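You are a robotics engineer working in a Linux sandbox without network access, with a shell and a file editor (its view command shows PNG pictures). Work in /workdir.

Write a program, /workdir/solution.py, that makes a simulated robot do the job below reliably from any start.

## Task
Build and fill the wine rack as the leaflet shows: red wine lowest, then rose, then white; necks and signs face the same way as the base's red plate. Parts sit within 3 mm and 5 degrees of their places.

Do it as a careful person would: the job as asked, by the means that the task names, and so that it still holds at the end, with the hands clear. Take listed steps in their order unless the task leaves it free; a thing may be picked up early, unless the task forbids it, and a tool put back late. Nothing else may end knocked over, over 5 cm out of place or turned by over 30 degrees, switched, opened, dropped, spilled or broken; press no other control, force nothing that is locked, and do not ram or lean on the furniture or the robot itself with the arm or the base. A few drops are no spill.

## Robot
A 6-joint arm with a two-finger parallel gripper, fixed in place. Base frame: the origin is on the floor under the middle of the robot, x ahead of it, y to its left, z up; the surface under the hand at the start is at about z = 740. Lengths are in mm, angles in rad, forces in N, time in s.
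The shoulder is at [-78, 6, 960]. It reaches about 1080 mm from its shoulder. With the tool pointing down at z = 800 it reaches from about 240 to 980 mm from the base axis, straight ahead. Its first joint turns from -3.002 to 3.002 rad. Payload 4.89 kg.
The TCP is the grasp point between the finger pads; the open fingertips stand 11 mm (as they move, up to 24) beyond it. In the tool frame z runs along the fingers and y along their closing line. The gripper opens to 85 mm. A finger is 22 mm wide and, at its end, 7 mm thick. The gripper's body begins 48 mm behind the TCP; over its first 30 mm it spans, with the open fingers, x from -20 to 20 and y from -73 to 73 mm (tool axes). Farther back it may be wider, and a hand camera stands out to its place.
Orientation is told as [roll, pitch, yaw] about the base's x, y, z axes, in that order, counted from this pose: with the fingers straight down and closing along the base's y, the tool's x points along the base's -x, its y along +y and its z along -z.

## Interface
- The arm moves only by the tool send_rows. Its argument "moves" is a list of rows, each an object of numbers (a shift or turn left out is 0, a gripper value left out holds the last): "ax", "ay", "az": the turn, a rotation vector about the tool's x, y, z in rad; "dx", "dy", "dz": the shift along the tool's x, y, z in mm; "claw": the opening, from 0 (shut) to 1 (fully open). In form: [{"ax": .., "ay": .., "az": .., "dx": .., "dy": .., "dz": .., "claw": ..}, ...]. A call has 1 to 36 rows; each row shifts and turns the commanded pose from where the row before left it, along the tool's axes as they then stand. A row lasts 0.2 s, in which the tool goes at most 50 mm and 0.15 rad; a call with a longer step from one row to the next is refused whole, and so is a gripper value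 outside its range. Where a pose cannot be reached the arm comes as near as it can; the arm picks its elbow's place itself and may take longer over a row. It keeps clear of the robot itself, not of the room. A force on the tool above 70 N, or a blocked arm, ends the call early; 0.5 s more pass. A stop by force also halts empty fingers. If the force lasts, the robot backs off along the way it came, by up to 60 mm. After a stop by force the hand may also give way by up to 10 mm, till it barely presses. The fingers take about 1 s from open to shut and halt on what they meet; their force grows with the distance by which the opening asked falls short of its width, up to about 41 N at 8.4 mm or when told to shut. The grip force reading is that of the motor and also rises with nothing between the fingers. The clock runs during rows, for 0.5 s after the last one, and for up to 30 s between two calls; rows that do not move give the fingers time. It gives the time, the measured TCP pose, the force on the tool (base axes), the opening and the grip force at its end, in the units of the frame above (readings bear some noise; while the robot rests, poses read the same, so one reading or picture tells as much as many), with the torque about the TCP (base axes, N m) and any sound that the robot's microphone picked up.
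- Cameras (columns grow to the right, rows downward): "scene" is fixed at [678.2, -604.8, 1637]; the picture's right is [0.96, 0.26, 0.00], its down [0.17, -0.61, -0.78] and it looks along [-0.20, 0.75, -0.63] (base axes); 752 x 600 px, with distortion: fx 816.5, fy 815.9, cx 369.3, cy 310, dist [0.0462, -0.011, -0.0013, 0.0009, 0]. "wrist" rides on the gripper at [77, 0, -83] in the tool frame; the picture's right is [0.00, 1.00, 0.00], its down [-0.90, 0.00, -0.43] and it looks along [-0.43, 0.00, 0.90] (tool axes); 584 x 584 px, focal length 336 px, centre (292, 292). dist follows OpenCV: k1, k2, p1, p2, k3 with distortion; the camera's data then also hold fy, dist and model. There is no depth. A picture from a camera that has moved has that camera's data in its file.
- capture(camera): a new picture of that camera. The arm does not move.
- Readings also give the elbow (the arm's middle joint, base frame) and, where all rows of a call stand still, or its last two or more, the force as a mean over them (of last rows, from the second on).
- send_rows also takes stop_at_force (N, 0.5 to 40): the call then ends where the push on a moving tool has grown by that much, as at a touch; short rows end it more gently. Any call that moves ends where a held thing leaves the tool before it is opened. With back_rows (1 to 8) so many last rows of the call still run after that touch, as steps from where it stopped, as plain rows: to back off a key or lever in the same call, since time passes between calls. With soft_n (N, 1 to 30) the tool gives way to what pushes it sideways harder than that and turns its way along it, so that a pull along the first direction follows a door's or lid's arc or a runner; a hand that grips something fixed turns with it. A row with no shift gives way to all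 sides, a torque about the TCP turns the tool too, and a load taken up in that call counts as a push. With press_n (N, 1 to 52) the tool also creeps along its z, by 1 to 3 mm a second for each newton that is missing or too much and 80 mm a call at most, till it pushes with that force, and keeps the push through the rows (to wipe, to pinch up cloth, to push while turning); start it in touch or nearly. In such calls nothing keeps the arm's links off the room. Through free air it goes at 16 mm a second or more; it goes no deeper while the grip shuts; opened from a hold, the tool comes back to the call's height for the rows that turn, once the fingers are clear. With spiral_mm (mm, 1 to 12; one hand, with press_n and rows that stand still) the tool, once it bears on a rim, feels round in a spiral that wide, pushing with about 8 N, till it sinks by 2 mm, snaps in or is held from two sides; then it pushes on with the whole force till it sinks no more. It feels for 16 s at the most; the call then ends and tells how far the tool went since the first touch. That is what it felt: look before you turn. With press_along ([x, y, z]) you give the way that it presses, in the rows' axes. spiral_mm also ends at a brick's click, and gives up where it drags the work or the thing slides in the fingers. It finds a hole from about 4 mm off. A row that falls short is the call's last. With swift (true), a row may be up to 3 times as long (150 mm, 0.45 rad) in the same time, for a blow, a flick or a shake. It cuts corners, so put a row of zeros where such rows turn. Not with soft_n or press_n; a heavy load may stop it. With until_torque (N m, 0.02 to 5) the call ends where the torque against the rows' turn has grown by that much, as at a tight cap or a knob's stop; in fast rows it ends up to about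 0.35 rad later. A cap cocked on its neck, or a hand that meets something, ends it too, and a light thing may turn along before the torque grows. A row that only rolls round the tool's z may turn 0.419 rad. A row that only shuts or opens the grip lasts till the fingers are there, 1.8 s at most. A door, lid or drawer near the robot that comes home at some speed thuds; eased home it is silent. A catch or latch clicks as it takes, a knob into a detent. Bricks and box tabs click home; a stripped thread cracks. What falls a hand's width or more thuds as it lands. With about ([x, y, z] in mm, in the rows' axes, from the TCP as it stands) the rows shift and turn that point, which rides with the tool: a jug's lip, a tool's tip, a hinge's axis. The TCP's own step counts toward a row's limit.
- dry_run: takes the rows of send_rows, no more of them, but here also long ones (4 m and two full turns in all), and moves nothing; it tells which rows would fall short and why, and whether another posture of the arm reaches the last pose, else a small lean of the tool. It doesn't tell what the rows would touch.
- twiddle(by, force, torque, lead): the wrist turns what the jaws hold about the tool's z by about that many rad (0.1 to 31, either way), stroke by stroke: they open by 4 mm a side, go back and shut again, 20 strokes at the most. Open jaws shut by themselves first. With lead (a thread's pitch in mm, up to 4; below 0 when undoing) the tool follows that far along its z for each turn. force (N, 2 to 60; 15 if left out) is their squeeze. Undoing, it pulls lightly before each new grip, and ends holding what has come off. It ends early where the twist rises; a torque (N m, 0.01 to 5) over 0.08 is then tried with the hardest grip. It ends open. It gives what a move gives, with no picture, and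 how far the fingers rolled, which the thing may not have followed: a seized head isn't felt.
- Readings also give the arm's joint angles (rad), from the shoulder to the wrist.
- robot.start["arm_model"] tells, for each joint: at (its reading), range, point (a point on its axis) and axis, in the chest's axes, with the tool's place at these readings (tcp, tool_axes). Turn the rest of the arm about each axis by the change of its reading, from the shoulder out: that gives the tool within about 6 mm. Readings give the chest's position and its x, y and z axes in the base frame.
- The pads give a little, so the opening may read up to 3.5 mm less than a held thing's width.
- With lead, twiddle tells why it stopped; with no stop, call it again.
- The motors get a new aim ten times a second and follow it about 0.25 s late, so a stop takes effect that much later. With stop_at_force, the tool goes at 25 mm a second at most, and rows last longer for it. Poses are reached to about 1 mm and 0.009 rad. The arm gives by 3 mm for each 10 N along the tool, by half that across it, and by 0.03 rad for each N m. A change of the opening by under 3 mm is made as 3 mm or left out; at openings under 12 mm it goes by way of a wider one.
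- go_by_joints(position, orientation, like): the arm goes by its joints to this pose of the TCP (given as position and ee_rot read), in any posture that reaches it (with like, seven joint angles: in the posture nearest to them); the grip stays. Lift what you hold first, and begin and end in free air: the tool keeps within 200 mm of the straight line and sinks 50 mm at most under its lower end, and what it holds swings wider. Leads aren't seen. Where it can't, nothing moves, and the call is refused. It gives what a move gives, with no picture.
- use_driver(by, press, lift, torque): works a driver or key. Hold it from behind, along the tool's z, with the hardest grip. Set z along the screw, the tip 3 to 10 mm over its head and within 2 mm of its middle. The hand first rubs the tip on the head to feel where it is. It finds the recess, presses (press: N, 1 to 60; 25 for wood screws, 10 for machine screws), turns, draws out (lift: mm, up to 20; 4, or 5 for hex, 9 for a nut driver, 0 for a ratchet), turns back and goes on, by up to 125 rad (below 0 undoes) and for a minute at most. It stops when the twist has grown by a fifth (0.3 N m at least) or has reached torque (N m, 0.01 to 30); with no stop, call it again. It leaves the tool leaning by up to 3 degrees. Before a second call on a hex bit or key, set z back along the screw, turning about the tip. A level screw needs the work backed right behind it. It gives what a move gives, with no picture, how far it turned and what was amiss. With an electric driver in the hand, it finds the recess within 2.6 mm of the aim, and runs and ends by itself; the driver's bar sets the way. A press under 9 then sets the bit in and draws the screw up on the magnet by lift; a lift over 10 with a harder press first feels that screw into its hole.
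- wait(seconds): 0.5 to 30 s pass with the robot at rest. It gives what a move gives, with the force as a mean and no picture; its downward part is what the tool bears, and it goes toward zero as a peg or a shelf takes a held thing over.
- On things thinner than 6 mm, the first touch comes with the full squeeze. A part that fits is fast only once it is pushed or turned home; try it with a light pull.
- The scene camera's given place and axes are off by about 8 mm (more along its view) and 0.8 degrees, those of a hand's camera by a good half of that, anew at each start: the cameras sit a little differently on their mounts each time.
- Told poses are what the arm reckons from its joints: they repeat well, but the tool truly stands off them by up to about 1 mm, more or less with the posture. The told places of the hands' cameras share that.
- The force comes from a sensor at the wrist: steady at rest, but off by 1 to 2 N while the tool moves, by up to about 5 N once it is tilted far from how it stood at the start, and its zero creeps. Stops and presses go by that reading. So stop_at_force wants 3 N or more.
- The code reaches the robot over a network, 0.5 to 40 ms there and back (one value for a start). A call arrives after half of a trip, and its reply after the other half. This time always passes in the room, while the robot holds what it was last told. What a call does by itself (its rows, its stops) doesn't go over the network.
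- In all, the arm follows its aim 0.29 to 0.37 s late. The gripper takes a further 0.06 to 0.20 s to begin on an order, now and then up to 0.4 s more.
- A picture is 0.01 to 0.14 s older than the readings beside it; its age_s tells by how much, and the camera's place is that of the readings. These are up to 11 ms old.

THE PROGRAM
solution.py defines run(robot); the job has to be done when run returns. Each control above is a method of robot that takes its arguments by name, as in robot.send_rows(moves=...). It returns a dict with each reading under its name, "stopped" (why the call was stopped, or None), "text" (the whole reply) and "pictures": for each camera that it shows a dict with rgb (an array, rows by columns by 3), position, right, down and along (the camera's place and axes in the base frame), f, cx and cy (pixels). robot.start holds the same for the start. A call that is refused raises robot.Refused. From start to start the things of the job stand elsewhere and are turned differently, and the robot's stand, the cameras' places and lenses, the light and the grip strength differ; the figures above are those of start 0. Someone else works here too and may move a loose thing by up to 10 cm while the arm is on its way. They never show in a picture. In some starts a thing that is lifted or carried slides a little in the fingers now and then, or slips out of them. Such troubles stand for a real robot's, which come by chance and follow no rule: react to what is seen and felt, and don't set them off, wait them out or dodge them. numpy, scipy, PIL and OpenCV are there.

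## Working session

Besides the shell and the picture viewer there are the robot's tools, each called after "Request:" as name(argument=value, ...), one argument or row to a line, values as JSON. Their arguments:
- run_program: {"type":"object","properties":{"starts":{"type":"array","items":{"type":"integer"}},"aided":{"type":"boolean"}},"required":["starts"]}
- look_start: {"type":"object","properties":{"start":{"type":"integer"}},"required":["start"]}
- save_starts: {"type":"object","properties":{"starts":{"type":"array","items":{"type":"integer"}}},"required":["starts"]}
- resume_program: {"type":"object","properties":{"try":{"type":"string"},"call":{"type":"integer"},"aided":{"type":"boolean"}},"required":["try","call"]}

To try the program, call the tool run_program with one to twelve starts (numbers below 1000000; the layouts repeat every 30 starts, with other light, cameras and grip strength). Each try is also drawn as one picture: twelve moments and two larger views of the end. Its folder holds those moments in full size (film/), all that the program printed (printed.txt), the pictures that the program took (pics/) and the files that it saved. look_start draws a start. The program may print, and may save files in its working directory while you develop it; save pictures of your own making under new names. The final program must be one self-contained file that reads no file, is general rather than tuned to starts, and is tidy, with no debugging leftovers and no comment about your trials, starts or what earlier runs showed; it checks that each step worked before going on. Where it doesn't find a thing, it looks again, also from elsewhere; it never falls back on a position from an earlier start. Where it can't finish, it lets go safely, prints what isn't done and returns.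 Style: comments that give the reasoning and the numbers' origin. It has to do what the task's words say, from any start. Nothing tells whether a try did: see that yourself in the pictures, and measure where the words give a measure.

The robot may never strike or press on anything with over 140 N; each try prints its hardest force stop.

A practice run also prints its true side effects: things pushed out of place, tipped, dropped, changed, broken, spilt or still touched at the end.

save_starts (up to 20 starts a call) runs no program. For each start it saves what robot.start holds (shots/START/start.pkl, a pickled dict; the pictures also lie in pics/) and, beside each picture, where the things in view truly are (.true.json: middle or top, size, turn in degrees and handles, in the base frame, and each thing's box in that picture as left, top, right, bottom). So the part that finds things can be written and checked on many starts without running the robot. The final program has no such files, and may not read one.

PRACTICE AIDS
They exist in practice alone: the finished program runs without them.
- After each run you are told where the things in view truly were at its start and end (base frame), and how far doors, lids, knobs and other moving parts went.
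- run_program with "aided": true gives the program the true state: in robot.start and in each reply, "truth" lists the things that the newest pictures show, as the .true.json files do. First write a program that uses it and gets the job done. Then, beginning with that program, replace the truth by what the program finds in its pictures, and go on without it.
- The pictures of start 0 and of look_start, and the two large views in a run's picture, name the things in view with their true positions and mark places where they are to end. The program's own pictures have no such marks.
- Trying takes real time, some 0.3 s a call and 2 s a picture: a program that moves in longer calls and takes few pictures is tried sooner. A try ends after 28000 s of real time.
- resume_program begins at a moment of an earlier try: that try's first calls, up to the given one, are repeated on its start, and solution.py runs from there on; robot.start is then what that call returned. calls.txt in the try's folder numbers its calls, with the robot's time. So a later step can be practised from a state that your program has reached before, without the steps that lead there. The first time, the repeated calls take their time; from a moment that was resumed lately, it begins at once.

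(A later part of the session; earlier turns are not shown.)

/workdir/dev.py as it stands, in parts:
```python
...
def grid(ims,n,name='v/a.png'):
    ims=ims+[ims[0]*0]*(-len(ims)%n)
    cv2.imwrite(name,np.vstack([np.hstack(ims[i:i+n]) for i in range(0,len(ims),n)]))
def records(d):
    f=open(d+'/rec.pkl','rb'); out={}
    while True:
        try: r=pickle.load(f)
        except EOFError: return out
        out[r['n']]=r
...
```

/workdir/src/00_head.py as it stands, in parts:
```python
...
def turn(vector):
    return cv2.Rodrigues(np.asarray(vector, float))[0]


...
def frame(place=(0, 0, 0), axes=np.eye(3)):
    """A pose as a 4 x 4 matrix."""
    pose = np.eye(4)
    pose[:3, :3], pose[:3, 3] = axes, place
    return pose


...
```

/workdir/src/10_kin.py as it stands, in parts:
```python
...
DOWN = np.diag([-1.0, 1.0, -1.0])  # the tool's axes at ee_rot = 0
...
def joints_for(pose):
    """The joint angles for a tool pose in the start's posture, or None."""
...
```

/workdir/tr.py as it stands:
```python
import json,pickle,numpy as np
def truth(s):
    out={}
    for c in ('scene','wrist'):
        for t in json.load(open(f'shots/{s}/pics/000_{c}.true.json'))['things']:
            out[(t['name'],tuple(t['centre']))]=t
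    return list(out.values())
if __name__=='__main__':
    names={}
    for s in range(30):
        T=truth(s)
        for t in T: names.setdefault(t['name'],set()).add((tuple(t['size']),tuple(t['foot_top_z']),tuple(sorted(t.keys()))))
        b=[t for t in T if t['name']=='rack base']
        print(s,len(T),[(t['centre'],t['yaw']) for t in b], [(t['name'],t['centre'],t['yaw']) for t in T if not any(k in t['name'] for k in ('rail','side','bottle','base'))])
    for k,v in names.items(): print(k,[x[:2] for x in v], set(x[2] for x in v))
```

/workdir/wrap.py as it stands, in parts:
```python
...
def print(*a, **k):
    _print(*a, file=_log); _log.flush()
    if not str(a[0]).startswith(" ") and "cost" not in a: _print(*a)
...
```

Request:
run_program(
  starts=[2,3,5,6,7,8,9,11,14,15,17,18],
)

```text
start 2: the program ran to its end; ended at 41 s after 25 calls; force stops 1, the hardest at 94 N; side effects: none; picture: runs/012_start2/film.png
truly, at the start (base frame, mm): rack base middle [467.0, 451.0, 758.0], turned -39.0 degrees; dark neck rail middle [213.0, 606.0, 762.0], turned -46.0 degrees; oak bottle rail middle [148.0, 449.0, 758.0], turned -50.0 degrees; red wine quarter bottle middle [373.0, 226.0, 834.0], turned -133.0 degrees; red wine quarter bottle middle [650.0, 523.0, 834.0], turned 62.0 degrees; pale side board middle [512.0, 212.0, 773.0], turned 42.0 degrees; pale side board middle [560.0, 180.0, 773.0], turned 47.0 degrees; dark neck rail middle [248.0, 627.0, 762.0], turned -43.0 degrees; oak bottle rail middle [138.0, 550.0, 758.0], turned -43.0 degrees; rose wine quarter bottle middle [837.0, 61.0, 834.0], turned -78.0 degrees; rose wine quarter bottle middle [716.0, 452.0, 834.0], turned -127.0 degrees; pale side board middle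 [564.0, 117.0, 773.0], turned 45.0 degrees; pale side board middle [613.0, 103.0, 773.0], turned 44.0 degrees; dark neck rail middle [267.0, 674.0, 762.0], turned -50.0 degrees; oak bottle rail middle [197.0, 574.0, 758.0], turned -46.0 degrees; white wine quarter bottle middle [686.0, 285.0, 834.0], turned 6.0 degrees
truly, at the end (base frame, mm): rack base middle [467.0, 451.0, 758.0], turned -39.0 degrees; dark neck rail middle [213.0, 606.0, 762.0], turned -46.0 degrees; oak bottle rail middle [148.0, 449.0, 758.0], turned -50.0 degrees; red wine quarter bottle middle [373.0, 226.0, 834.0], turned -133.0 degrees; red wine quarter bottle middle [650.0, 523.0, 834.0], turned 62.0 degrees; pale side board middle [512.0, 212.0, 773.0], turned 42.0 degrees; pale side board middle [560.0, 180.0, 773.0], turned 47.0 degrees; dark neck rail middle [248.0, 627.0, 762.0], turned -43.0 degrees; oak bottle rail middle [138.0, 550.0, 758.0], turned -43.0 degrees; rose wine quarter bottle middle [837.0, 61.0, 834.0], turned -78.0 degrees; rose wine quarter bottle middle [716.0, 452.0, 834.0], turned -127.0 degrees; pale side board middle [564.0, 117.0, 773.0], turned 45.0 degrees; pale side board middle [613.0, 103.0, 773.0], turned 44.0 degrees; dark neck rail middle [267.0, 674.0, 762.0], turned -50.0 degrees; oak bottle rail middle [197.0, 574.0, 758.0], turned -46.0 degrees; white wine quarter bottle middle [686.0, 285.0, 834.0], turned 6.0 degrees
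CRASH  > -40 else []
          ~~~~~~~~~~~~~^^^^^^^^^^^^^^^^^
  File "solution.py", line 1212, in snapshot
    if not self.travel(pose, None if self.load else MAX_OPENING, floors):
           ~~~~~~~~~~~^^^^^^^^^^^^^^^^^^^^^^^^^^^^^^^^^^^^^^^^^^^^^^^^^^
  File "solution.py", line 1207, in travel
    self.arm.follow(legs, opening, 0.8 if self.load else 1.0)
    ~~~~~~~~~~~~~~~^^^^^^^^^^^^^^^^^^^^^^^^^^^^^^^^^^^^^^^^^^
  File "solution.py", line 987, in follow
    raise Setback(f"the arm was stopped: {stopped}")
<run_path>.Setback: the arm was stopped: stopped in row 18: the force on the tool passed its limit at 94 N (the readings are from after the stop); the commanded pose is now the measured one

real s 26 cpu 2

start 3: the program ran to its end; ended at 114 s after 53 calls; force stops 0; side effects: none; picture: runs/012_start3/film.png
truly, at the start (base frame, mm): rack base middle [536.0, 536.0, 758.0], turned 50.0 degrees; dark neck rail middle [248.0, 691.0, 762.0], turned -48.0 degrees; oak bottle rail middle [170.0, 579.0, 758.0], turned -42.0 degrees; red wine quarter bottle middle [430.0, 303.0, 834.0], turned -126.0 degrees; red wine quarter bottle middle [813.0, 282.0, 834.0], turned -34.0 degrees; pale side board middle [625.0, 388.0, 773.0], turned 58.0 degrees; pale side board middle [644.0, 275.0, 773.0], turned 39.0 degrees; dark neck rail middle [300.0, 713.0, 762.0], turned -45.0 degrees; oak bottle rail middle [244.0, 577.0, 758.0], turned -41.0 degrees; rose wine quarter bottle middle [924.0, 465.0, 834.0], turned -117.0 degrees; rose wine quarter bottle middle [725.0, 652.0, 834.0], turned 133.0 degrees; pale side board middle [674.0, 240.0, 773.0], turned 42.0 degrees; pale side board middle [669.0, 165.0, 773.0], turned 48.0 degrees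; dark neck rail middle [362.0, 717.0, 762.0], turned -43.0 degrees; oak bottle rail middle [254.0, 629.0, 758.0], turned -45.0 degrees; white wine quarter bottle middle [816.0, 10.0, 834.0], turned 108.0 degrees
truly, at the end (base frame, mm): rack base middle [536.0, 536.0, 758.0], turned 50.0 degrees; dark neck rail middle [248.0, 691.0, 762.0], turned -48.0 degrees; oak bottle rail middle [173.0, 579.0, 758.0], turned -42.0 degrees; red wine quarter bottle middle [430.0, 303.0, 834.0], turned -126.0 degrees; red wine quarter bottle middle [813.0, 282.0, 834.0], turned -34.0 degrees; pale side board middle [625.0, 388.0, 773.0], turned 58.0 degrees; pale side board middle [644.0, 275.0, 773.0], turned 39.0 degrees; dark neck rail middle [300.0, 713.0, 762.0], turned -45.0 degrees; oak bottle rail middle [244.0, 577.0, 758.0], turned -41.0 degrees; rose wine quarter bottle middle [924.0, 465.0, 834.0], turned -117.0 degrees; rose wine quarter bottle middle [725.0, 652.0, 834.0], turned 133.0 degrees; pale side board middle [674.0, 240.0, 773.0], turned 42.0 degrees; pale side board middle [669.0, 165.0, 773.0], turned 48.0 degrees; dark neck rail middle [362.0, 717.0, 762.0], turned -43.0 degrees; oak bottle rail middle [254.0, 629.0, 758.0], turned -45.0 degrees; white wine quarter bottle middle [816.0, 10.0, 834.0], turned 108.0 degrees
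CRASH ceback (most recent call last):
  File "solution.py", line 1906, in run
    try: _run(_R(robot))
         ~~~~^^^^^^^^^^^
  File "solution.py", line 1868, in run
    builder.build()
    ~~~~~~~~~~~~~^^
  File "solution.py", line 1857, in build
    print(setback.args[0], len(self.built), self.arm.pose[:3, 3].round(), self.arm.opening)
    ~~~~~^^^^^^^^^^^^^^^^^^^^^^^^^^^^^^^^^^^^^^^^^^^^^^^^^^^^^^^^^^^^^^^^^^^^^^^^^^^^^^^^^^
  File "solution.py", line 1880, in print
    if not str(a[0]).startswith(" ") and "cost" not in a: _print(*a)
                                         ^^^^^^^^^^^^^^^
ValueError: The truth value of an array with more than one element is ambiguous. Use a.any() or a.all()

real s 128 cpu 29

start 5: the program ran to its end; ended at 34 s after 21 calls; force stops 1, the hardest at 96 N; side effects: none; picture: runs/012_start5/film.png
truly, at the start (base frame, mm): rack base middle [374.0, 399.0, 758.0], turned -126.0 degrees; dark neck rail middle [133.0, 648.0, 762.0], turned -34.0 degrees; oak bottle rail middle [90.0, 483.0, 758.0], turned -46.0 degrees; red wine quarter bottle middle [788.0, 106.0, 834.0], turned 165.0 degrees; red wine quarter bottle middle [651.0, 0.0, 834.0], turned 78.0 degrees; pale side board middle [483.0, 312.0, 773.0], turned 45.0 degrees; pale side board middle [506.0, 223.0, 773.0], turned 37.0 degrees; dark neck rail middle [230.0, 642.0, 762.0], turned -48.0 degrees; oak bottle rail middle [143.0, 555.0, 758.0], turned -47.0 degrees; rose wine quarter bottle middle [703.0, 506.0, 834.0], turned 171.0 degrees; rose wine quarter bottle middle [535.0, 561.0, 834.0], turned 97.0 degrees; pale side board middle [525.0, 156.0, 773.0], turned 42.0 degrees; pale side board middle [580.0, 142.0, 773.0],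 turned 46.0 degrees; dark neck rail middle [243.0, 700.0, 762.0], turned -47.0 degrees; oak bottle rail middle [123.0, 521.0, 758.0], turned -46.0 degrees; white wine quarter bottle middle [607.0, 323.0, 834.0], turned -61.0 degrees
truly, at the end (base frame, mm): rack base middle [374.0, 399.0, 758.0], turned -126.0 degrees; dark neck rail middle [133.0, 648.0, 762.0], turned -34.0 degrees; oak bottle rail middle [90.0, 483.0, 758.0], turned -46.0 degrees; red wine quarter bottle middle [788.0, 106.0, 834.0], turned 165.0 degrees; red wine quarter bottle middle [651.0, 0.0, 834.0], turned 78.0 degrees; dark neck rail middle [230.0, 642.0, 762.0], turned -48.0 degrees; oak bottle rail middle [143.0, 555.0, 758.0], turned -47.0 degrees; rose wine quarter bottle middle [703.0, 506.0, 834.0], turned 171.0 degrees; rose wine quarter bottle middle [535.0, 561.0, 834.0], turned 97.0 degrees; dark neck rail middle [243.0, 700.0, 762.0], turned -47.0 degrees; oak bottle rail middle [123.0, 521.0, 758.0], turned -46.0 degrees; white wine quarter bottle middle [607.0, 323.0, 834.0], turned -61.0 degrees; pale side board middle [617.0, 59.0, 773.0], turned 43.0 degrees; price sign middle [279.0, 715.0, 757.0], turned -44.0 degrees; header sign middle [276.0, 780.0, 776.0], turned -45.0 degrees
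CRASH  > -40 else []
          ~~~~~~~~~~~~~^^^^^^^^^^^^^^^^^
  File "solution.py", line 1212, in snapshot
    if not self.travel(pose, None if self.load else MAX_OPENING, floors):
           ~~~~~~~~~~~^^^^^^^^^^^^^^^^^^^^^^^^^^^^^^^^^^^^^^^^^^^^^^^^^^
  File "solution.py", line 1207, in travel
    self.arm.follow(legs, opening, 0.8 if self.load else 1.0)
    ~~~~~~~~~~~~~~~^^^^^^^^^^^^^^^^^^^^^^^^^^^^^^^^^^^^^^^^^^
  File "solution.py", line 987, in follow
    raise Setback(f"the arm was stopped: {stopped}")
<run_path>.Setback: the arm was stopped: stopped in row 16: the force on the tool passed its limit at 96 N (the readings are from after the stop); the commanded pose is now the measured one

real s 22 cpu 1

start 6: the program ran to its end; ended at 37 s after 23 calls; force stops 1, the hardest at 128 N; side effects: none; picture: runs/012_start6/film.png
truly, at the start (base frame, mm): rack base middle [598.0, 474.0, 758.0], turned 72.0 degrees; dark neck rail middle [347.0, 654.0, 762.0], turned -45.0 degrees; oak bottle rail middle [229.0, 574.0, 758.0], turned -45.0 degrees; red wine quarter bottle middle [840.0, 392.0, 834.0], turned 132.0 degrees; red wine quarter bottle middle [782.0, 592.0, 834.0], turned 85.0 degrees; pale side board middle [640.0, 282.0, 773.0], turned 47.0 degrees; pale side board middle [691.0, 267.0, 773.0], turned 46.0 degrees; dark neck rail middle [363.0, 704.0, 762.0], turned -38.0 degrees; oak bottle rail middle [282.0, 619.0, 758.0], turned -46.0 degrees; rose wine quarter bottle middle [851.0, 23.0, 834.0], turned 116.0 degrees; rose wine quarter bottle middle [1028.0, 495.0, 834.0], turned -152.0 degrees; pale side board middle [742.0, 251.0, 773.0], turned 46.0 degrees; pale side board middle [770.0, 213.0, 773.0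], turned 36.0 degrees; dark neck rail middle [425.0, 723.0, 762.0], turned -50.0 degrees; oak bottle rail middle [325.0, 629.0, 758.0], turned -45.0 degrees; white wine quarter bottle middle [902.0, 212.0, 834.0], turned -8.0 degrees
truly, at the end (base frame, mm): rack base middle [598.0, 474.0, 758.0], turned 72.0 degrees; dark neck rail middle [347.0, 654.0, 762.0], turned -45.0 degrees; oak bottle rail middle [229.0, 574.0, 758.0], turned -45.0 degrees; red wine quarter bottle middle [840.0, 392.0, 834.0], turned 132.0 degrees; red wine quarter bottle middle [782.0, 592.0, 834.0], turned 85.0 degrees; pale side board middle [640.0, 282.0, 773.0], turned 47.0 degrees; pale side board middle [691.0, 267.0, 773.0], turned 46.0 degrees; dark neck rail middle [363.0, 704.0, 762.0], turned -38.0 degrees; oak bottle rail middle [282.0, 619.0, 758.0], turned -46.0 degrees; rose wine quarter bottle middle [851.0, 23.0, 834.0], turned 116.0 degrees; rose wine quarter bottle middle [1028.0, 495.0, 834.0], turned -152.0 degrees; pale side board middle [742.0, 251.0, 773.0], turned 46.0 degrees; pale side board middle [770.0, 213.0, 773.0], turned 36.0 degrees; dark neck rail middle [425.0, 723.0, 762.0], turned -50.0 degrees; oak bottle rail middle [325.0, 629.0, 758.0], turned -45.0 degrees; white wine quarter bottle middle [902.0, 212.0, 834.0], turned -8.0 degrees
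CRASH > -40 else []
          ~~~~~~~~~~~~~^^^^^^^^^^^^^^^^^
  File "solution.py", line 1212, in snapshot
    if not self.travel(pose, None if self.load else MAX_OPENING, floors):
           ~~~~~~~~~~~^^^^^^^^^^^^^^^^^^^^^^^^^^^^^^^^^^^^^^^^^^^^^^^^^^
  File "solution.py", line 1207, in travel
    self.arm.follow(legs, opening, 0.8 if self.load else 1.0)
    ~~~~~~~~~~~~~~~^^^^^^^^^^^^^^^^^^^^^^^^^^^^^^^^^^^^^^^^^^
  File "solution.py", line 987, in follow
    raise Setback(f"the arm was stopped: {stopped}")
<run_path>.Setback: the arm was stopped: stopped in row 15: the force on the tool passed its limit at 128 N (the readings are from after the stop); the commanded pose is now the measured one

real s 24 cpu 1

start 7: the program ran to its end; ended at 267 s after 111 calls; force stops 0; side effects: none; picture: runs/012_start7/film.png
truly, at the start (base frame, mm): rack base middle [412.0, 558.0, 758.0], turned -46.0 degrees; dark neck rail middle [217.0, 734.0, 762.0], turned -45.0 degrees; oak bottle rail middle [115.0, 627.0, 758.0], turned -37.0 degrees; red wine quarter bottle middle [354.0, 405.0, 834.0], turned 0.0 degrees; red wine quarter bottle middle [645.0, 148.0, 834.0], turned -54.0 degrees; pale side board middle [474.0, 389.0, 773.0], turned 37.0 degrees; pale side board middle [521.0, 363.0, 773.0], turned 40.0 degrees; dark neck rail middle [213.0, 800.0, 762.0], turned -45.0 degrees; oak bottle rail middle [97.0, 731.0, 758.0], turned -45.0 degrees; rose wine quarter bottle middle [738.0, 636.0, 834.0], turned 96.0 degrees; rose wine quarter bottle middle [487.0, 696.0, 834.0], turned -144.0 degrees; pale side board middle [563.0, 335.0, 773.0], turned 42.0 degrees; pale side board middle [578.0, 293.0, 773.0], turned 45.0 degrees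; dark neck rail middle [271.0, 816.0, 762.0], turned -43.0 degrees; oak bottle rail middle [135.0, 754.0, 758.0], turned 136.0 degrees; white wine quarter bottle middle [782.0, 316.0, 834.0], turned -28.0 degrees
truly, at the end (base frame, mm): rack base middle [412.0, 558.0, 758.0], turned -46.0 degrees; dark neck rail middle [217.0, 734.0, 762.0], turned -45.0 degrees; oak bottle rail middle [451.0, 597.0, 782.0], turned 134.0 degrees; red wine quarter bottle middle [390.0, 593.0, 812.0], turned 135.0 degrees; red wine quarter bottle middle [826.0, 481.0, 766.0], turned 90.0 degrees; pale side board middle [474.0, 389.0, 773.0], turned 37.0 degrees; pale side board middle [521.0, 363.0, 773.0], turned 40.0 degrees; dark neck rail middle [213.0, 800.0, 762.0], turned -45.0 degrees; oak bottle rail middle [97.0, 731.0, 758.0], turned -45.0 degrees; rose wine quarter bottle middle [738.0, 636.0, 834.0], turned 96.0 degrees; rose wine quarter bottle middle [487.0, 696.0, 834.0], turned -144.0 degrees; pale side board middle [563.0, 335.0, 773.0], turned 42.0 degrees; pale side board middle [578.0, 293.0, 773.0], turned 45.0 degrees; dark neck rail middle [372.0, 519.0, 786.0], turned -46.0 degrees; oak bottle rail middle [135.0, 754.0, 758.0], turned 136.0 degrees; white wine quarter bottle middle [782.0, 316.0, 834.0], turned -28.0 degrees
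CRASH ceback (most recent call last):
  File "solution.py", line 1906, in run
    try: _run(_R(robot))
         ~~~~^^^^^^^^^^^
  File "solution.py", line 1868, in run
    builder.build()
    ~~~~~~~~~~~~~^^
  File "solution.py", line 1857, in build
    print(setback.args[0], len(self.built), self.arm.pose[:3, 3].round(), self.arm.opening)
    ~~~~~^^^^^^^^^^^^^^^^^^^^^^^^^^^^^^^^^^^^^^^^^^^^^^^^^^^^^^^^^^^^^^^^^^^^^^^^^^^^^^^^^^
  File "solution.py", line 1880, in print
    if not str(a[0]).startswith(" ") and "cost" not in a: _print(*a)
                                         ^^^^^^^^^^^^^^^
ValueError: The truth value of an array with more than one element is ambiguous. Use a.any() or a.all()

real s 233 cpu 36

start 8: the program ran to its end; ended at 169 s after 77 calls; force stops 0; side effects: none; picture: runs/012_start8/film.png
truly, at the start (base frame, mm): rack base middle [345.0, 371.0, 758.0], turned 38.0 degrees; dark neck rail middle [74.0, 660.0, 762.0], turned -42.0 degrees; oak bottle rail middle [-2.0, 543.0, 758.0], turned -43.0 degrees; red wine quarter bottle middle [571.0, 476.0, 834.0], turned 171.0 degrees; red wine quarter bottle middle [639.0, -13.0, 834.0], turned -152.0 degrees; pale side board middle [458.0, 286.0, 773.0], turned 43.0 degrees; pale side board middle [432.0, 211.0, 773.0], turned 45.0 degrees; dark neck rail middle [142.0, 658.0, 762.0], turned -45.0 degrees; oak bottle rail middle [28.0, 564.0, 758.0], turned -45.0 degrees; rose wine quarter bottle middle [772.0, 482.0, 834.0], turned 82.0 degrees; rose wine quarter bottle middle [412.0, 583.0, 834.0], turned -101.0 degrees; pale side board middle [444.0, 164.0, 773.0], turned 39.0 degrees; pale side board middle [521.0, 165.0, 773.0], turned 42.0 degrees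; dark neck rail middle [168.0, 700.0, 762.0], turned 137.0 degrees; oak bottle rail middle [127.0, 535.0, 758.0], turned 138.0 degrees; white wine quarter bottle middle [717.0, 165.0, 834.0], turned 118.0 degrees
truly, at the end (base frame, mm): rack base middle [345.0, 371.0, 758.0], turned 38.0 degrees; dark neck rail middle [55.0, 640.0, 748.0], turned -43.0 degrees; oak bottle rail middle [-2.0, 543.0, 758.0], turned -43.0 degrees; red wine quarter bottle middle [571.0, 476.0, 834.0], turned 171.0 degrees; red wine quarter bottle middle [639.0, -13.0, 834.0], turned -152.0 degrees; pale side board middle [458.0, 286.0, 773.0], turned 43.0 degrees; pale side board middle [432.0, 211.0, 773.0], turned 45.0 degrees; dark neck rail middle [122.0, 637.0, 748.0], turned -43.0 degrees; oak bottle rail middle [28.0, 564.0, 758.0], turned -45.0 degrees; rose wine quarter bottle middle [772.0, 482.0, 834.0], turned 82.0 degrees; rose wine quarter bottle middle [412.0, 583.0, 834.0], turned -101.0 degrees; pale side board middle [444.0, 164.0, 773.0], turned 39.0 degrees; dark neck rail middle [140.0, 678.0, 756.0], turned 137.0 degrees; oak bottle rail middle [311.0, 414.0, 782.0], turned 38.0 degrees; white wine quarter bottle middle [717.0, 165.0, 834.0], turned 118.0 degrees; white wine quarter bottle middle [643.0, 319.0, 834.0], turned -4.0 degrees
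CRASH ceback (most recent call last):
  File "solution.py", line 1906, in run
    try: _run(_R(robot))
         ~~~~^^^^^^^^^^^
  File "solution.py", line 1868, in run
    builder.build()
    ~~~~~~~~~~~~~^^
  File "solution.py", line 1857, in build
    print(setback.args[0], len(self.built), self.arm.pose[:3, 3].round(), self.arm.opening)
    ~~~~~^^^^^^^^^^^^^^^^^^^^^^^^^^^^^^^^^^^^^^^^^^^^^^^^^^^^^^^^^^^^^^^^^^^^^^^^^^^^^^^^^^
  File "solution.py", line 1880, in print
    if not str(a[0]).startswith(" ") and "cost" not in a: _print(*a)
                                         ^^^^^^^^^^^^^^^
ValueError: The truth value of an array with more than one element is ambiguous. Use a.any() or a.all()

real s 177 cpu 34

start 9: the program ran to its end; ended at 62 s after 39 calls; force stops 1, the hardest at 286 N; side effects: none; picture: runs/012_start9/film.png
truly, at the start (base frame, mm): rack base middle [406.0, 373.0, 758.0], turned -57.0 degrees; dark neck rail middle [198.0, 612.0, 762.0], turned -50.0 degrees; oak bottle rail middle [103.0, 500.0, 758.0], turned 127.0 degrees; red wine quarter bottle middle [486.0, 521.0, 834.0], turned -153.0 degrees; red wine quarter bottle middle [708.0, 395.0, 834.0], turned 162.0 degrees; pale side board middle [517.0, 212.0, 773.0], turned 48.0 degrees; pale side board middle [559.0, 195.0, 773.0], turned 45.0 degrees; dark neck rail middle [248.0, 623.0, 762.0], turned -45.0 degrees; oak bottle rail middle [129.0, 543.0, 758.0], turned -45.0 degrees; rose wine quarter bottle middle [640.0, 312.0, 834.0], turned 59.0 degrees; rose wine quarter bottle middle [660.0, 493.0, 834.0], turned 153.0 degrees; pale side board middle [598.0, 172.0, 773.0], turned 52.0 degrees; pale side board middle [603.0, 111.0, 773.0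], turned 45.0 degrees; dark neck rail middle [263.0, 668.0, 762.0], turned -47.0 degrees; oak bottle rail middle [161.0, 585.0, 758.0], turned -44.0 degrees; white wine quarter bottle middle [772.0, 322.0, 834.0], turned 5.0 degrees
truly, at the end (base frame, mm): rack base middle [406.0, 373.0, 758.0], turned -57.0 degrees; dark neck rail middle [198.0, 612.0, 762.0], turned -50.0 degrees; oak bottle rail middle [103.0, 500.0, 758.0], turned 127.0 degrees; red wine quarter bottle middle [486.0, 521.0, 834.0], turned -153.0 degrees; red wine quarter bottle middle [708.0, 395.0, 834.0], turned 162.0 degrees; pale side board middle [517.0, 212.0, 773.0], turned 48.0 degrees; pale side board middle [559.0, 195.0, 773.0], turned 45.0 degrees; dark neck rail middle [248.0, 623.0, 762.0], turned -45.0 degrees; oak bottle rail middle [129.0, 543.0, 758.0], turned -45.0 degrees; rose wine quarter bottle middle [640.0, 312.0, 834.0], turned 59.0 degrees; rose wine quarter bottle middle [660.0, 493.0, 834.0], turned 153.0 degrees; pale side board middle [598.0, 172.0, 773.0], turned 52.0 degrees; pale side board middle [603.0, 111.0, 773.0], turned 45.0 degrees; dark neck rail middle [263.0, 668.0, 762.0], turned -47.0 degrees; white wine quarter bottle middle [772.0, 322.0, 834.0], turned 5.0 degrees; white wine quarter bottle middle [749.0, -8.0, 834.0], turned 15.0 degrees
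CRASH > -40 else []
          ~~~~~~~~~~~~~^^^^^^^^^^^^^^^^^
  File "solution.py", line 1212, in snapshot
    if not self.travel(pose, None if self.load else MAX_OPENING, floors):
           ~~~~~~~~~~~^^^^^^^^^^^^^^^^^^^^^^^^^^^^^^^^^^^^^^^^^^^^^^^^^^
  File "solution.py", line 1207, in travel
    self.arm.follow(legs, opening, 0.8 if self.load else 1.0)
    ~~~~~~~~~~~~~~~^^^^^^^^^^^^^^^^^^^^^^^^^^^^^^^^^^^^^^^^^^
  File "solution.py", line 987, in follow
    raise Setback(f"the arm was stopped: {stopped}")
<run_path>.Setback: the arm was stopped: stopped in row 16: the force on the tool passed its limit at 286 N (the readings are from after the stop); the commanded pose is now the measured one

real s 41 cpu 2

start 11: the program ran to its end; ended at 17 s after 11 calls; force stops 1, the hardest at 113 N; side effects: none; picture: runs/012_start11/film.png
truly, at the start (base frame, mm): rack base middle [426.0, 478.0, 758.0], turned -39.0 degrees; dark neck rail middle [158.0, 662.0, 762.0], turned -44.0 degrees; oak bottle rail middle [78.0, 524.0, 758.0], turned -46.0 degrees; red wine quarter bottle middle [753.0, 352.0, 834.0], turned -127.0 degrees; red wine quarter bottle middle [730.0, 207.0, 834.0], turned -95.0 degrees; pale side board middle [500.0, 293.0, 773.0], turned 38.0 degrees; pale side board middle [505.0, 216.0, 773.0], turned 49.0 degrees; dark neck rail middle [213.0, 658.0, 762.0], turned -45.0 degrees; oak bottle rail middle [69.0, 588.0, 758.0], turned 137.0 degrees; rose wine quarter bottle middle [651.0, 305.0, 834.0], turned -51.0 degrees; rose wine quarter bottle middle [619.0, 404.0, 834.0], turned -179.0 degrees; pale side board middle [516.0, 166.0, 773.0], turned 45.0 degrees; pale side board middle [566.0, 151.0, 773.0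], turned 49.0 degrees; dark neck rail middle [205.0, 722.0, 762.0], turned -44.0 degrees; oak bottle rail middle [134.0, 585.0, 758.0], turned -45.0 degrees; white wine quarter bottle middle [692.0, 481.0, 834.0], turned -39.0 degrees
truly, at the end (base frame, mm): rack base middle [426.0, 478.0, 758.0], turned -39.0 degrees; dark neck rail middle [158.0, 662.0, 762.0], turned -44.0 degrees; oak bottle rail middle [78.0, 524.0, 758.0], turned -46.0 degrees; red wine quarter bottle middle [753.0, 352.0, 834.0], turned -127.0 degrees; red wine quarter bottle middle [730.0, 207.0, 834.0], turned -95.0 degrees; dark neck rail middle [213.0, 658.0, 762.0], turned -45.0 degrees; oak bottle rail middle [69.0, 588.0, 758.0], turned 137.0 degrees; rose wine quarter bottle middle [651.0, 305.0, 834.0], turned -51.0 degrees; rose wine quarter bottle middle [619.0, 404.0, 834.0], turned -179.0 degrees; pale side board middle [566.0, 151.0, 773.0], turned 49.0 degrees; dark neck rail middle [205.0, 722.0, 762.0], turned -44.0 degrees; oak bottle rail middle [134.0, 585.0, 758.0], turned -45.0 degrees; white wine quarter bottle middle [692.0, 481.0, 834.0], turned -39.0 degrees; white wine quarter bottle middle [841.0, 142.0, 834.0], turned -123.0 degrees; pale side board middle [595.0, 99.0, 773.0], turned 41.0 degrees; pale side board middle [661.0, 44.0, 773.0], turned 36.0 degrees
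CRASH > -40 else []
          ~~~~~~~~~~~~~^^^^^^^^^^^^^^^^^
  File "solution.py", line 1212, in snapshot
    if not self.travel(pose, None if self.load else MAX_OPENING, floors):
           ~~~~~~~~~~~^^^^^^^^^^^^^^^^^^^^^^^^^^^^^^^^^^^^^^^^^^^^^^^^^^
  File "solution.py", line 1207, in travel
    self.arm.follow(legs, opening, 0.8 if self.load else 1.0)
    ~~~~~~~~~~~~~~~^^^^^^^^^^^^^^^^^^^^^^^^^^^^^^^^^^^^^^^^^^
  File "solution.py", line 987, in follow
    raise Setback(f"the arm was stopped: {stopped}")
<run_path>.Setback: the arm was stopped: stopped in row 16: the force on the tool passed its limit at 113 N (the readings are from after the stop); the commanded pose is now the measured one

real s 11 cpu 1

start 14: the program ran to its end; ended at 376 s after 169 calls; force stops 0; side effects: none; picture: runs/012_start14/film.png
truly, at the start (base frame, mm): rack base middle [364.0, 500.0, 758.0], turned -38.0 degrees; dark neck rail middle [179.0, 697.0, 762.0], turned -49.0 degrees; oak bottle rail middle [96.0, 564.0, 758.0], turned -48.0 degrees; red wine quarter bottle middle [674.0, 648.0, 834.0], turned -85.0 degrees; red wine quarter bottle middle [726.0, 265.0, 834.0], turned -15.0 degrees; pale side board middle [491.0, 352.0, 773.0], turned 59.0 degrees; pale side board middle [491.0, 273.0, 773.0], turned 48.0 degrees; dark neck rail middle [185.0, 752.0, 762.0], turned 136.0 degrees; oak bottle rail middle [94.0, 648.0, 758.0], turned -49.0 degrees; rose wine quarter bottle middle [641.0, 401.0, 834.0], turned -176.0 degrees; rose wine quarter bottle middle [420.0, 689.0, 834.0], turned -22.0 degrees; pale side board middle [546.0, 256.0, 773.0], turned 53.0 degrees; pale side board middle [598.0, 238.0, 773.0], turned 43.0 degrees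; dark neck rail middle [245.0, 762.0, 762.0], turned -45.0 degrees; oak bottle rail middle [139.0, 675.0, 758.0], turned -43.0 degrees; white wine quarter bottle middle [817.0, 422.0, 834.0], turned -169.0 degrees
truly, at the end (base frame, mm): rack base middle [364.0, 500.0, 758.0], turned -38.0 degrees; dark neck rail middle [199.0, 711.0, 763.0], turned -32.0 degrees; oak bottle rail middle [399.0, 543.0, 860.0], turned -38.0 degrees; red wine quarter bottle middle [340.0, 533.0, 812.0], turned 141.0 degrees; red wine quarter bottle middle [400.0, 480.0, 812.0], turned 142.0 degrees; pale side board middle [292.0, 555.0, 821.0], turned 52.0 degrees; pale side board middle [491.0, 273.0, 773.0], turned 48.0 degrees; dark neck rail middle [189.0, 761.0, 762.0], turned 147.0 degrees; oak bottle rail middle [399.0, 543.0, 782.0], turned 142.0 degrees; rose wine quarter bottle middle [641.0, 401.0, 834.0], turned -176.0 degrees; rose wine quarter bottle middle [420.0, 689.0, 834.0], turned -22.0 degrees; pale side board middle [438.0, 443.0, 821.0], turned 52.0 degrees; pale side board middle [598.0, 238.0, 773.0], turned 43.0 degrees; dark neck rail middle [331.0, 456.0, 786.0], turned 142.0 degrees; oak bottle rail middle [139.0, 675.0, 758.0], turned -43.0 degrees; white wine quarter bottle middle [817.0, 422.0, 834.0], turned -169.0 degrees
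CRASH ceback (most recent call last):
  File "solution.py", line 1906, in run
    try: _run(_R(robot))
         ~~~~^^^^^^^^^^^
  File "solution.py", line 1868, in run
    builder.build()
    ~~~~~~~~~~~~~^^
  File "solution.py", line 1857, in build
    print(setback.args[0], len(self.built), self.arm.pose[:3, 3].round(), self.arm.opening)
    ~~~~~^^^^^^^^^^^^^^^^^^^^^^^^^^^^^^^^^^^^^^^^^^^^^^^^^^^^^^^^^^^^^^^^^^^^^^^^^^^^^^^^^^
  File "solution.py", line 1880, in print
    if not str(a[0]).startswith(" ") and "cost" not in a: _print(*a)
                                         ^^^^^^^^^^^^^^^
ValueError: The truth value of an array with more than one element is ambiguous. Use a.any() or a.all()

real s 311 cpu 38

start 15: the program ran to its end; ended at 816 s after 367 calls; force stops 0; side effects: none; picture: runs/012_start15/film.png
truly, at the start (base frame, mm): rack base middle [417.0, 458.0, 758.0], turned 51.0 degrees; dark neck rail middle [230.0, 642.0, 762.0], turned -40.0 degrees; oak bottle rail middle [151.0, 538.0, 758.0], turned -35.0 degrees; red wine quarter bottle middle [713.0, 59.0, 834.0], turned -171.0 degrees; red wine quarter bottle middle [582.0, 593.0, 834.0], turned -131.0 degrees; pale side board middle [477.0, 289.0, 773.0], turned 54.0 degrees; pale side board middle [575.0, 291.0, 773.0], turned 53.0 degrees; dark neck rail middle [253.0, 682.0, 762.0], turned -46.0 degrees; oak bottle rail middle [110.0, 655.0, 758.0], turned -45.0 degrees; rose wine quarter bottle middle [910.0, 283.0, 834.0], turned 163.0 degrees; rose wine quarter bottle middle [745.0, 438.0, 834.0], turned -147.0 degrees; pale side board middle [570.0, 207.0, 773.0], turned 48.0 degrees; pale side board middle [627.0, 200.0, 773.0], turned 38.0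 degrees; dark neck rail middle [280.0, 714.0, 762.0], turned -46.0 degrees; oak bottle rail middle [183.0, 629.0, 758.0], turned -45.0 degrees; white wine quarter bottle middle [713.0, 315.0, 834.0], turned -120.0 degrees
truly, at the end (base frame, mm): rack base middle [417.0, 458.0, 758.0], turned 51.0 degrees; dark neck rail middle [460.0, 424.0, 786.0], turned -129.0 degrees; oak bottle rail middle [375.0, 493.0, 782.0], turned -129.0 degrees; red wine quarter bottle middle [436.0, 494.0, 812.0], turned 51.0 degrees; red wine quarter bottle middle [385.0, 433.0, 812.0], turned -129.0 degrees; pale side board middle [360.0, 387.0, 899.0], turned 141.0 degrees; pale side board middle [359.0, 386.0, 821.0], turned 141.0 degrees; dark neck rail middle [461.0, 423.0, 942.0], turned -129.0 degrees; oak bottle rail middle [375.0, 493.0, 860.0], turned -129.0 degrees; rose wine quarter bottle middle [387.0, 432.0, 890.0], turned -129.0 degrees; rose wine quarter bottle middle [437.0, 494.0, 890.0], turned -129.0 degrees; pale side board middle [476.0, 530.0, 899.0], turned 141.0 degrees; pale side board middle [476.0, 530.0, 821.0], turned 141.0 degrees; dark neck rail middle [460.0, 424.0, 864.0], turned -129.0 degrees; oak bottle rail middle [375.0, 493.0, 938.0], turned -129.0 degrees; white wine quarter bottle middle [437.0, 495.0, 968.0], turned -129.0 degrees
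real s 630 cpu 56

start 17: the program ran to its end; ended at 39 s after 23 calls; force stops 1, the hardest at 144 N; side effects: none; picture: runs/012_start17/film.png
truly, at the start (base frame, mm): rack base middle [369.0, 478.0, 758.0], turned 40.0 degrees; dark neck rail middle [150.0, 666.0, 762.0], turned -42.0 degrees; oak bottle rail middle [49.0, 538.0, 758.0], turned -40.0 degrees; red wine quarter bottle middle [760.0, 207.0, 834.0], turned 29.0 degrees; red wine quarter bottle middle [819.0, 459.0, 834.0], turned -130.0 degrees; pale side board middle [442.0, 243.0, 773.0], turned 30.0 degrees; pale side board middle [508.0, 215.0, 773.0], turned 54.0 degrees; dark neck rail middle [215.0, 659.0, 762.0], turned -46.0 degrees; oak bottle rail middle [114.0, 577.0, 758.0], turned -44.0 degrees; rose wine quarter bottle middle [524.0, 589.0, 834.0], turned -84.0 degrees; rose wine quarter bottle middle [563.0, 361.0, 834.0], turned 166.0 degrees; pale side board middle [564.0, 197.0, 773.0], turned 40.0 degrees; pale side board middle [572.0, 144.0, 773.0], turned 45.0 degrees; dark neck rail middle [229.0, 718.0, 762.0], turned -44.0 degrees; oak bottle rail middle [127.0, 625.0, 758.0], turned -47.0 degrees; white wine quarter bottle middle [841.0, 105.0, 834.0], turned -97.0 degrees
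truly, at the end (base frame, mm): rack base middle [369.0, 478.0, 758.0], turned 40.0 degrees; dark neck rail middle [150.0, 666.0, 762.0], turned -42.0 degrees; oak bottle rail middle [49.0, 538.0, 758.0], turned -40.0 degrees; red wine quarter bottle middle [760.0, 207.0, 834.0], turned 29.0 degrees; red wine quarter bottle middle [819.0, 459.0, 834.0], turned -130.0 degrees; pale side board middle [442.0, 243.0, 773.0], turned 30.0 degrees; pale side board middle [508.0, 215.0, 773.0], turned 54.0 degrees; dark neck rail middle [215.0, 659.0, 762.0], turned -46.0 degrees; oak bottle rail middle [114.0, 577.0, 758.0], turned -44.0 degrees; rose wine quarter bottle middle [524.0, 589.0, 834.0], turned -84.0 degrees; rose wine quarter bottle middle [563.0, 361.0, 834.0], turned 166.0 degrees; pale side board middle [564.0, 197.0, 773.0], turned 40.0 degrees; pale side board middle [572.0, 144.0, 773.0], turned 45.0 degrees; dark neck rail middle [229.0, 718.0, 762.0], turned -44.0 degrees; oak bottle rail middle [127.0, 625.0, 758.0], turned -47.0 degrees; white wine quarter bottle middle [841.0, 105.0, 834.0], turned -97.0 degrees
CRASH > -40 else []
          ~~~~~~~~~~~~~^^^^^^^^^^^^^^^^^
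  File "solution.py", line 1212, in snapshot
    if not self.travel(pose, None if self.load else MAX_OPENING, floors):
           ~~~~~~~~~~~^^^^^^^^^^^^^^^^^^^^^^^^^^^^^^^^^^^^^^^^^^^^^^^^^^
  File "solution.py", line 1207, in travel
    self.arm.follow(legs, opening, 0.8 if self.load else 1.0)
    ~~~~~~~~~~~~~~~^^^^^^^^^^^^^^^^^^^^^^^^^^^^^^^^^^^^^^^^^^
  File "solution.py", line 987, in follow
    raise Setback(f"the arm was stopped: {stopped}")
<run_path>.Setback: the arm was stopped: stopped in row 16: the force on the tool passed its limit at 144 N (the readings are from after the stop); the commanded pose is now the measured one

real s 26 cpu 1

start 18: the program ran to its end; ended at 140 s after 61 calls; force stops 0; side effects: rack body rail2 is still touched; picture: runs/012_start18/film.png
truly, at the start (base frame, mm): rack base middle [529.0, 496.0, 758.0], turned -30.0 degrees; dark neck rail middle [317.0, 718.0, 762.0], turned -46.0 degrees; oak bottle rail middle [229.0, 591.0, 758.0], turned -42.0 degrees; red wine quarter bottle middle [711.0, 395.0, 834.0], turned -42.0 degrees; red wine quarter bottle middle [860.0, 100.0, 834.0], turned 141.0 degrees; pale side board middle [603.0, 316.0, 773.0], turned 39.0 degrees; pale side board middle [623.0, 270.0, 773.0], turned 47.0 degrees; dark neck rail middle [348.0, 749.0, 762.0], turned -45.0 degrees; oak bottle rail middle [232.0, 647.0, 758.0], turned -47.0 degrees; rose wine quarter bottle middle [752.0, 607.0, 834.0], turned -70.0 degrees; rose wine quarter bottle middle [590.0, 686.0, 834.0], turned -164.0 degrees; pale side board middle [670.0, 260.0, 773.0], turned 41.0 degrees; pale side board middle [737.0, 248.0, 773.0], turned 39.0 degrees; dark neck rail middle [373.0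, 783.0, 762.0], turned -43.0 degrees; oak bottle rail middle [272.0, 676.0, 758.0], turned -45.0 degrees; white wine quarter bottle middle [984.0, 446.0, 834.0], turned -146.0 degrees
truly, at the end (base frame, mm): rack base middle [529.0, 496.0, 758.0], turned -30.0 degrees; dark neck rail middle [317.0, 718.0, 762.0], turned -46.0 degrees; oak bottle rail middle [229.0, 591.0, 758.0], turned -42.0 degrees; red wine quarter bottle middle [711.0, 395.0, 834.0], turned -42.0 degrees; red wine quarter bottle middle [860.0, 100.0, 834.0], turned 141.0 degrees; pale side board middle [603.0, 316.0, 773.0], turned 39.0 degrees; pale side board middle [623.0, 270.0, 773.0], turned 47.0 degrees; dark neck rail middle [348.0, 749.0, 762.0], turned -45.0 degrees; oak bottle rail middle [232.0, 647.0, 758.0], turned -47.0 degrees; rose wine quarter bottle middle [752.0, 607.0, 834.0], turned -70.0 degrees; rose wine quarter bottle middle [590.0, 686.0, 834.0], turned -164.0 degrees; pale side board middle [670.0, 260.0, 773.0], turned 41.0 degrees; pale side board middle [737.0, 248.0, 773.0], turned 39.0 degrees; dark neck rail middle [373.0, 783.0, 762.0], turned -43.0 degrees; oak bottle rail middle [555.0, 545.0, 814.0], turned 150.0 degrees; white wine quarter bottle middle [984.0, 446.0, 834.0], turned -146.0 degrees
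CRASH ceback (most recent call last):
  File "solution.py", line 1906, in run
    try: _run(_R(robot))
         ~~~~^^^^^^^^^^^
  File "solution.py", line 1868, in run
    builder.build()
    ~~~~~~~~~~~~~^^
  File "solution.py", line 1857, in build
    print(setback.args[0], len(self.built), self.arm.pose[:3, 3].round(), self.arm.opening)
    ~~~~~^^^^^^^^^^^^^^^^^^^^^^^^^^^^^^^^^^^^^^^^^^^^^^^^^^^^^^^^^^^^^^^^^^^^^^^^^^^^^^^^^^
  File "solution.py", line 1880, in print
    if not str(a[0]).startswith(" ") and "cost" not in a: _print(*a)
                                         ^^^^^^^^^^^^^^^
ValueError: The truth value of an array with more than one element is ambiguous. Use a.any() or a.all()

real s 155 cpu 28
```

```bash
cd /workdir && sed -i 's/ and "cost" not in a: _print/: _print/' wrap.py && python - <<'EOF'
from dev import *
for s in (2,5,6,9,11,17):
    R=records(f'runs/012_start{s}'); n=max(R); r=R[n]; p=R[n-2]['reading']; a=r['reading']
    P=frame(p['position'],Rotation.from_euler('xyz',p['ee_rot']).as_matrix()@DOWN); path=[]
    for m in r['args']['moves']:
        P=P@frame([m['dx'],m['dy'],m['dz']],turn([m['ax'],m['ay'],m['az']])); path.append(P)
    print(s,'from',p['position'],np.delete(p['joint angles'],2),'\n   at',a['position'],np.delete(a['joint angles'],2),a['contact_force'],'\n   aim',path[-1][:3,3].round(),joints_for(path[-1]),len(path))
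ims=[cv2.resize(cv2.imread(sorted(glob.glob(f'runs/012_start{s}/film/*'))[-1]),(640,480)) for s in (2,5,6,9,11,17)]; grid(ims,3)
print(sorted(glob.glob('runs/012_start2/film/*')))
EOF
```

```text
2 from [55.8, 814.7, 1191.4] [ 1.398  0.686  0.595  1.532  1.527 -0.175] 
   at [-158.6, 717.6, 1308.4] [ 1.655  0.583  0.459  1.316  1.468 -0.281] [1.9, -3.8, 2.4] 
   aim [-179.  780. 1189.] [ 1.689  0.693  0.587  1.526  1.527 -0.172] 20
5 from [56.4, 815.6, 1189.0] [ 1.398  0.691  0.59   1.529  1.529 -0.173] 
   at [-172.6, 771.7, 1235.6] [ 1.669  0.702  0.456  1.414  1.478 -0.229] [4.4, -7.1, -0.7] 
   aim [-179.  780. 1189.] [ 1.689  0.693  0.587  1.526  1.527 -0.172] 16
6 from [99.4, 727.7, 1167.2] [ 1.332  0.588  0.737  1.326  1.569 -2.623] 
   at [-81.3, 662.5, 1277.5] [ 1.581  0.565  0.466  1.03   1.569 -2.646] [1.2, -2.4, 1.1] 
   aim [ -93.  712. 1167.] [ 1.597  0.589  0.735  1.324  1.571 -2.622] 18
9 from [55.7, 816.5, 1188.8] [ 1.398  0.695  0.585  1.525  1.525 -0.173] 
   at [-158.7, 709.6, 1311.9] [ 1.67   0.602  0.401  1.253  1.517 -0.195] [-0.5, 0.4, -0.5] 
   aim [-179.  780. 1189.] [ 1.689  0.693  0.587  1.526  1.527 -0.172] 19
11 from [56.0, 815.6, 1189.6] [ 1.396  0.696  0.579  1.518  1.524 -0.175] 
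   at [-173.1, 764.7, 1250.6] [ 1.684  0.745  0.321  1.307  1.527 -0.176] [-0.4, -0.7, 1.2] 
   aim [-179.  780. 1189.] [ 1.689  0.693  0.587  1.526  1.527 -0.172] 17
17 from [55.9, 815.9, 1189.5] [ 1.398  0.695  0.583  1.524  1.531 -0.171] 
   at [-173.1, 765.0, 1251.4] [ 1.684  0.754  0.304  1.297  1.525 -0.178] [-0.4, 0.9, -0.9] 
   aim [-179.  780. 1189.] [ 1.689  0.693  0.587  1.526  1.527 -0.172] 17
['runs/012_start2/film/00_0s.png', 'runs/012_start2/film/01_5s.png', 'runs/012_start2/film/02_5s.png', 'runs/012_start2/film/03_10s.png', 'runs/012_start2/film/04_16s.png', 'runs/012_start2/film/05_16s.png', 'runs/012_start2/film/06_23s.png', 'runs/012_start2/film/07_23s.png', 'runs/012_start2/film/08_29s.png', 'runs/012_start2/film/09_37s.png', 'runs/012_start2/film/10_37s.png', 'runs/012_start2/film/11_41s.png']
```

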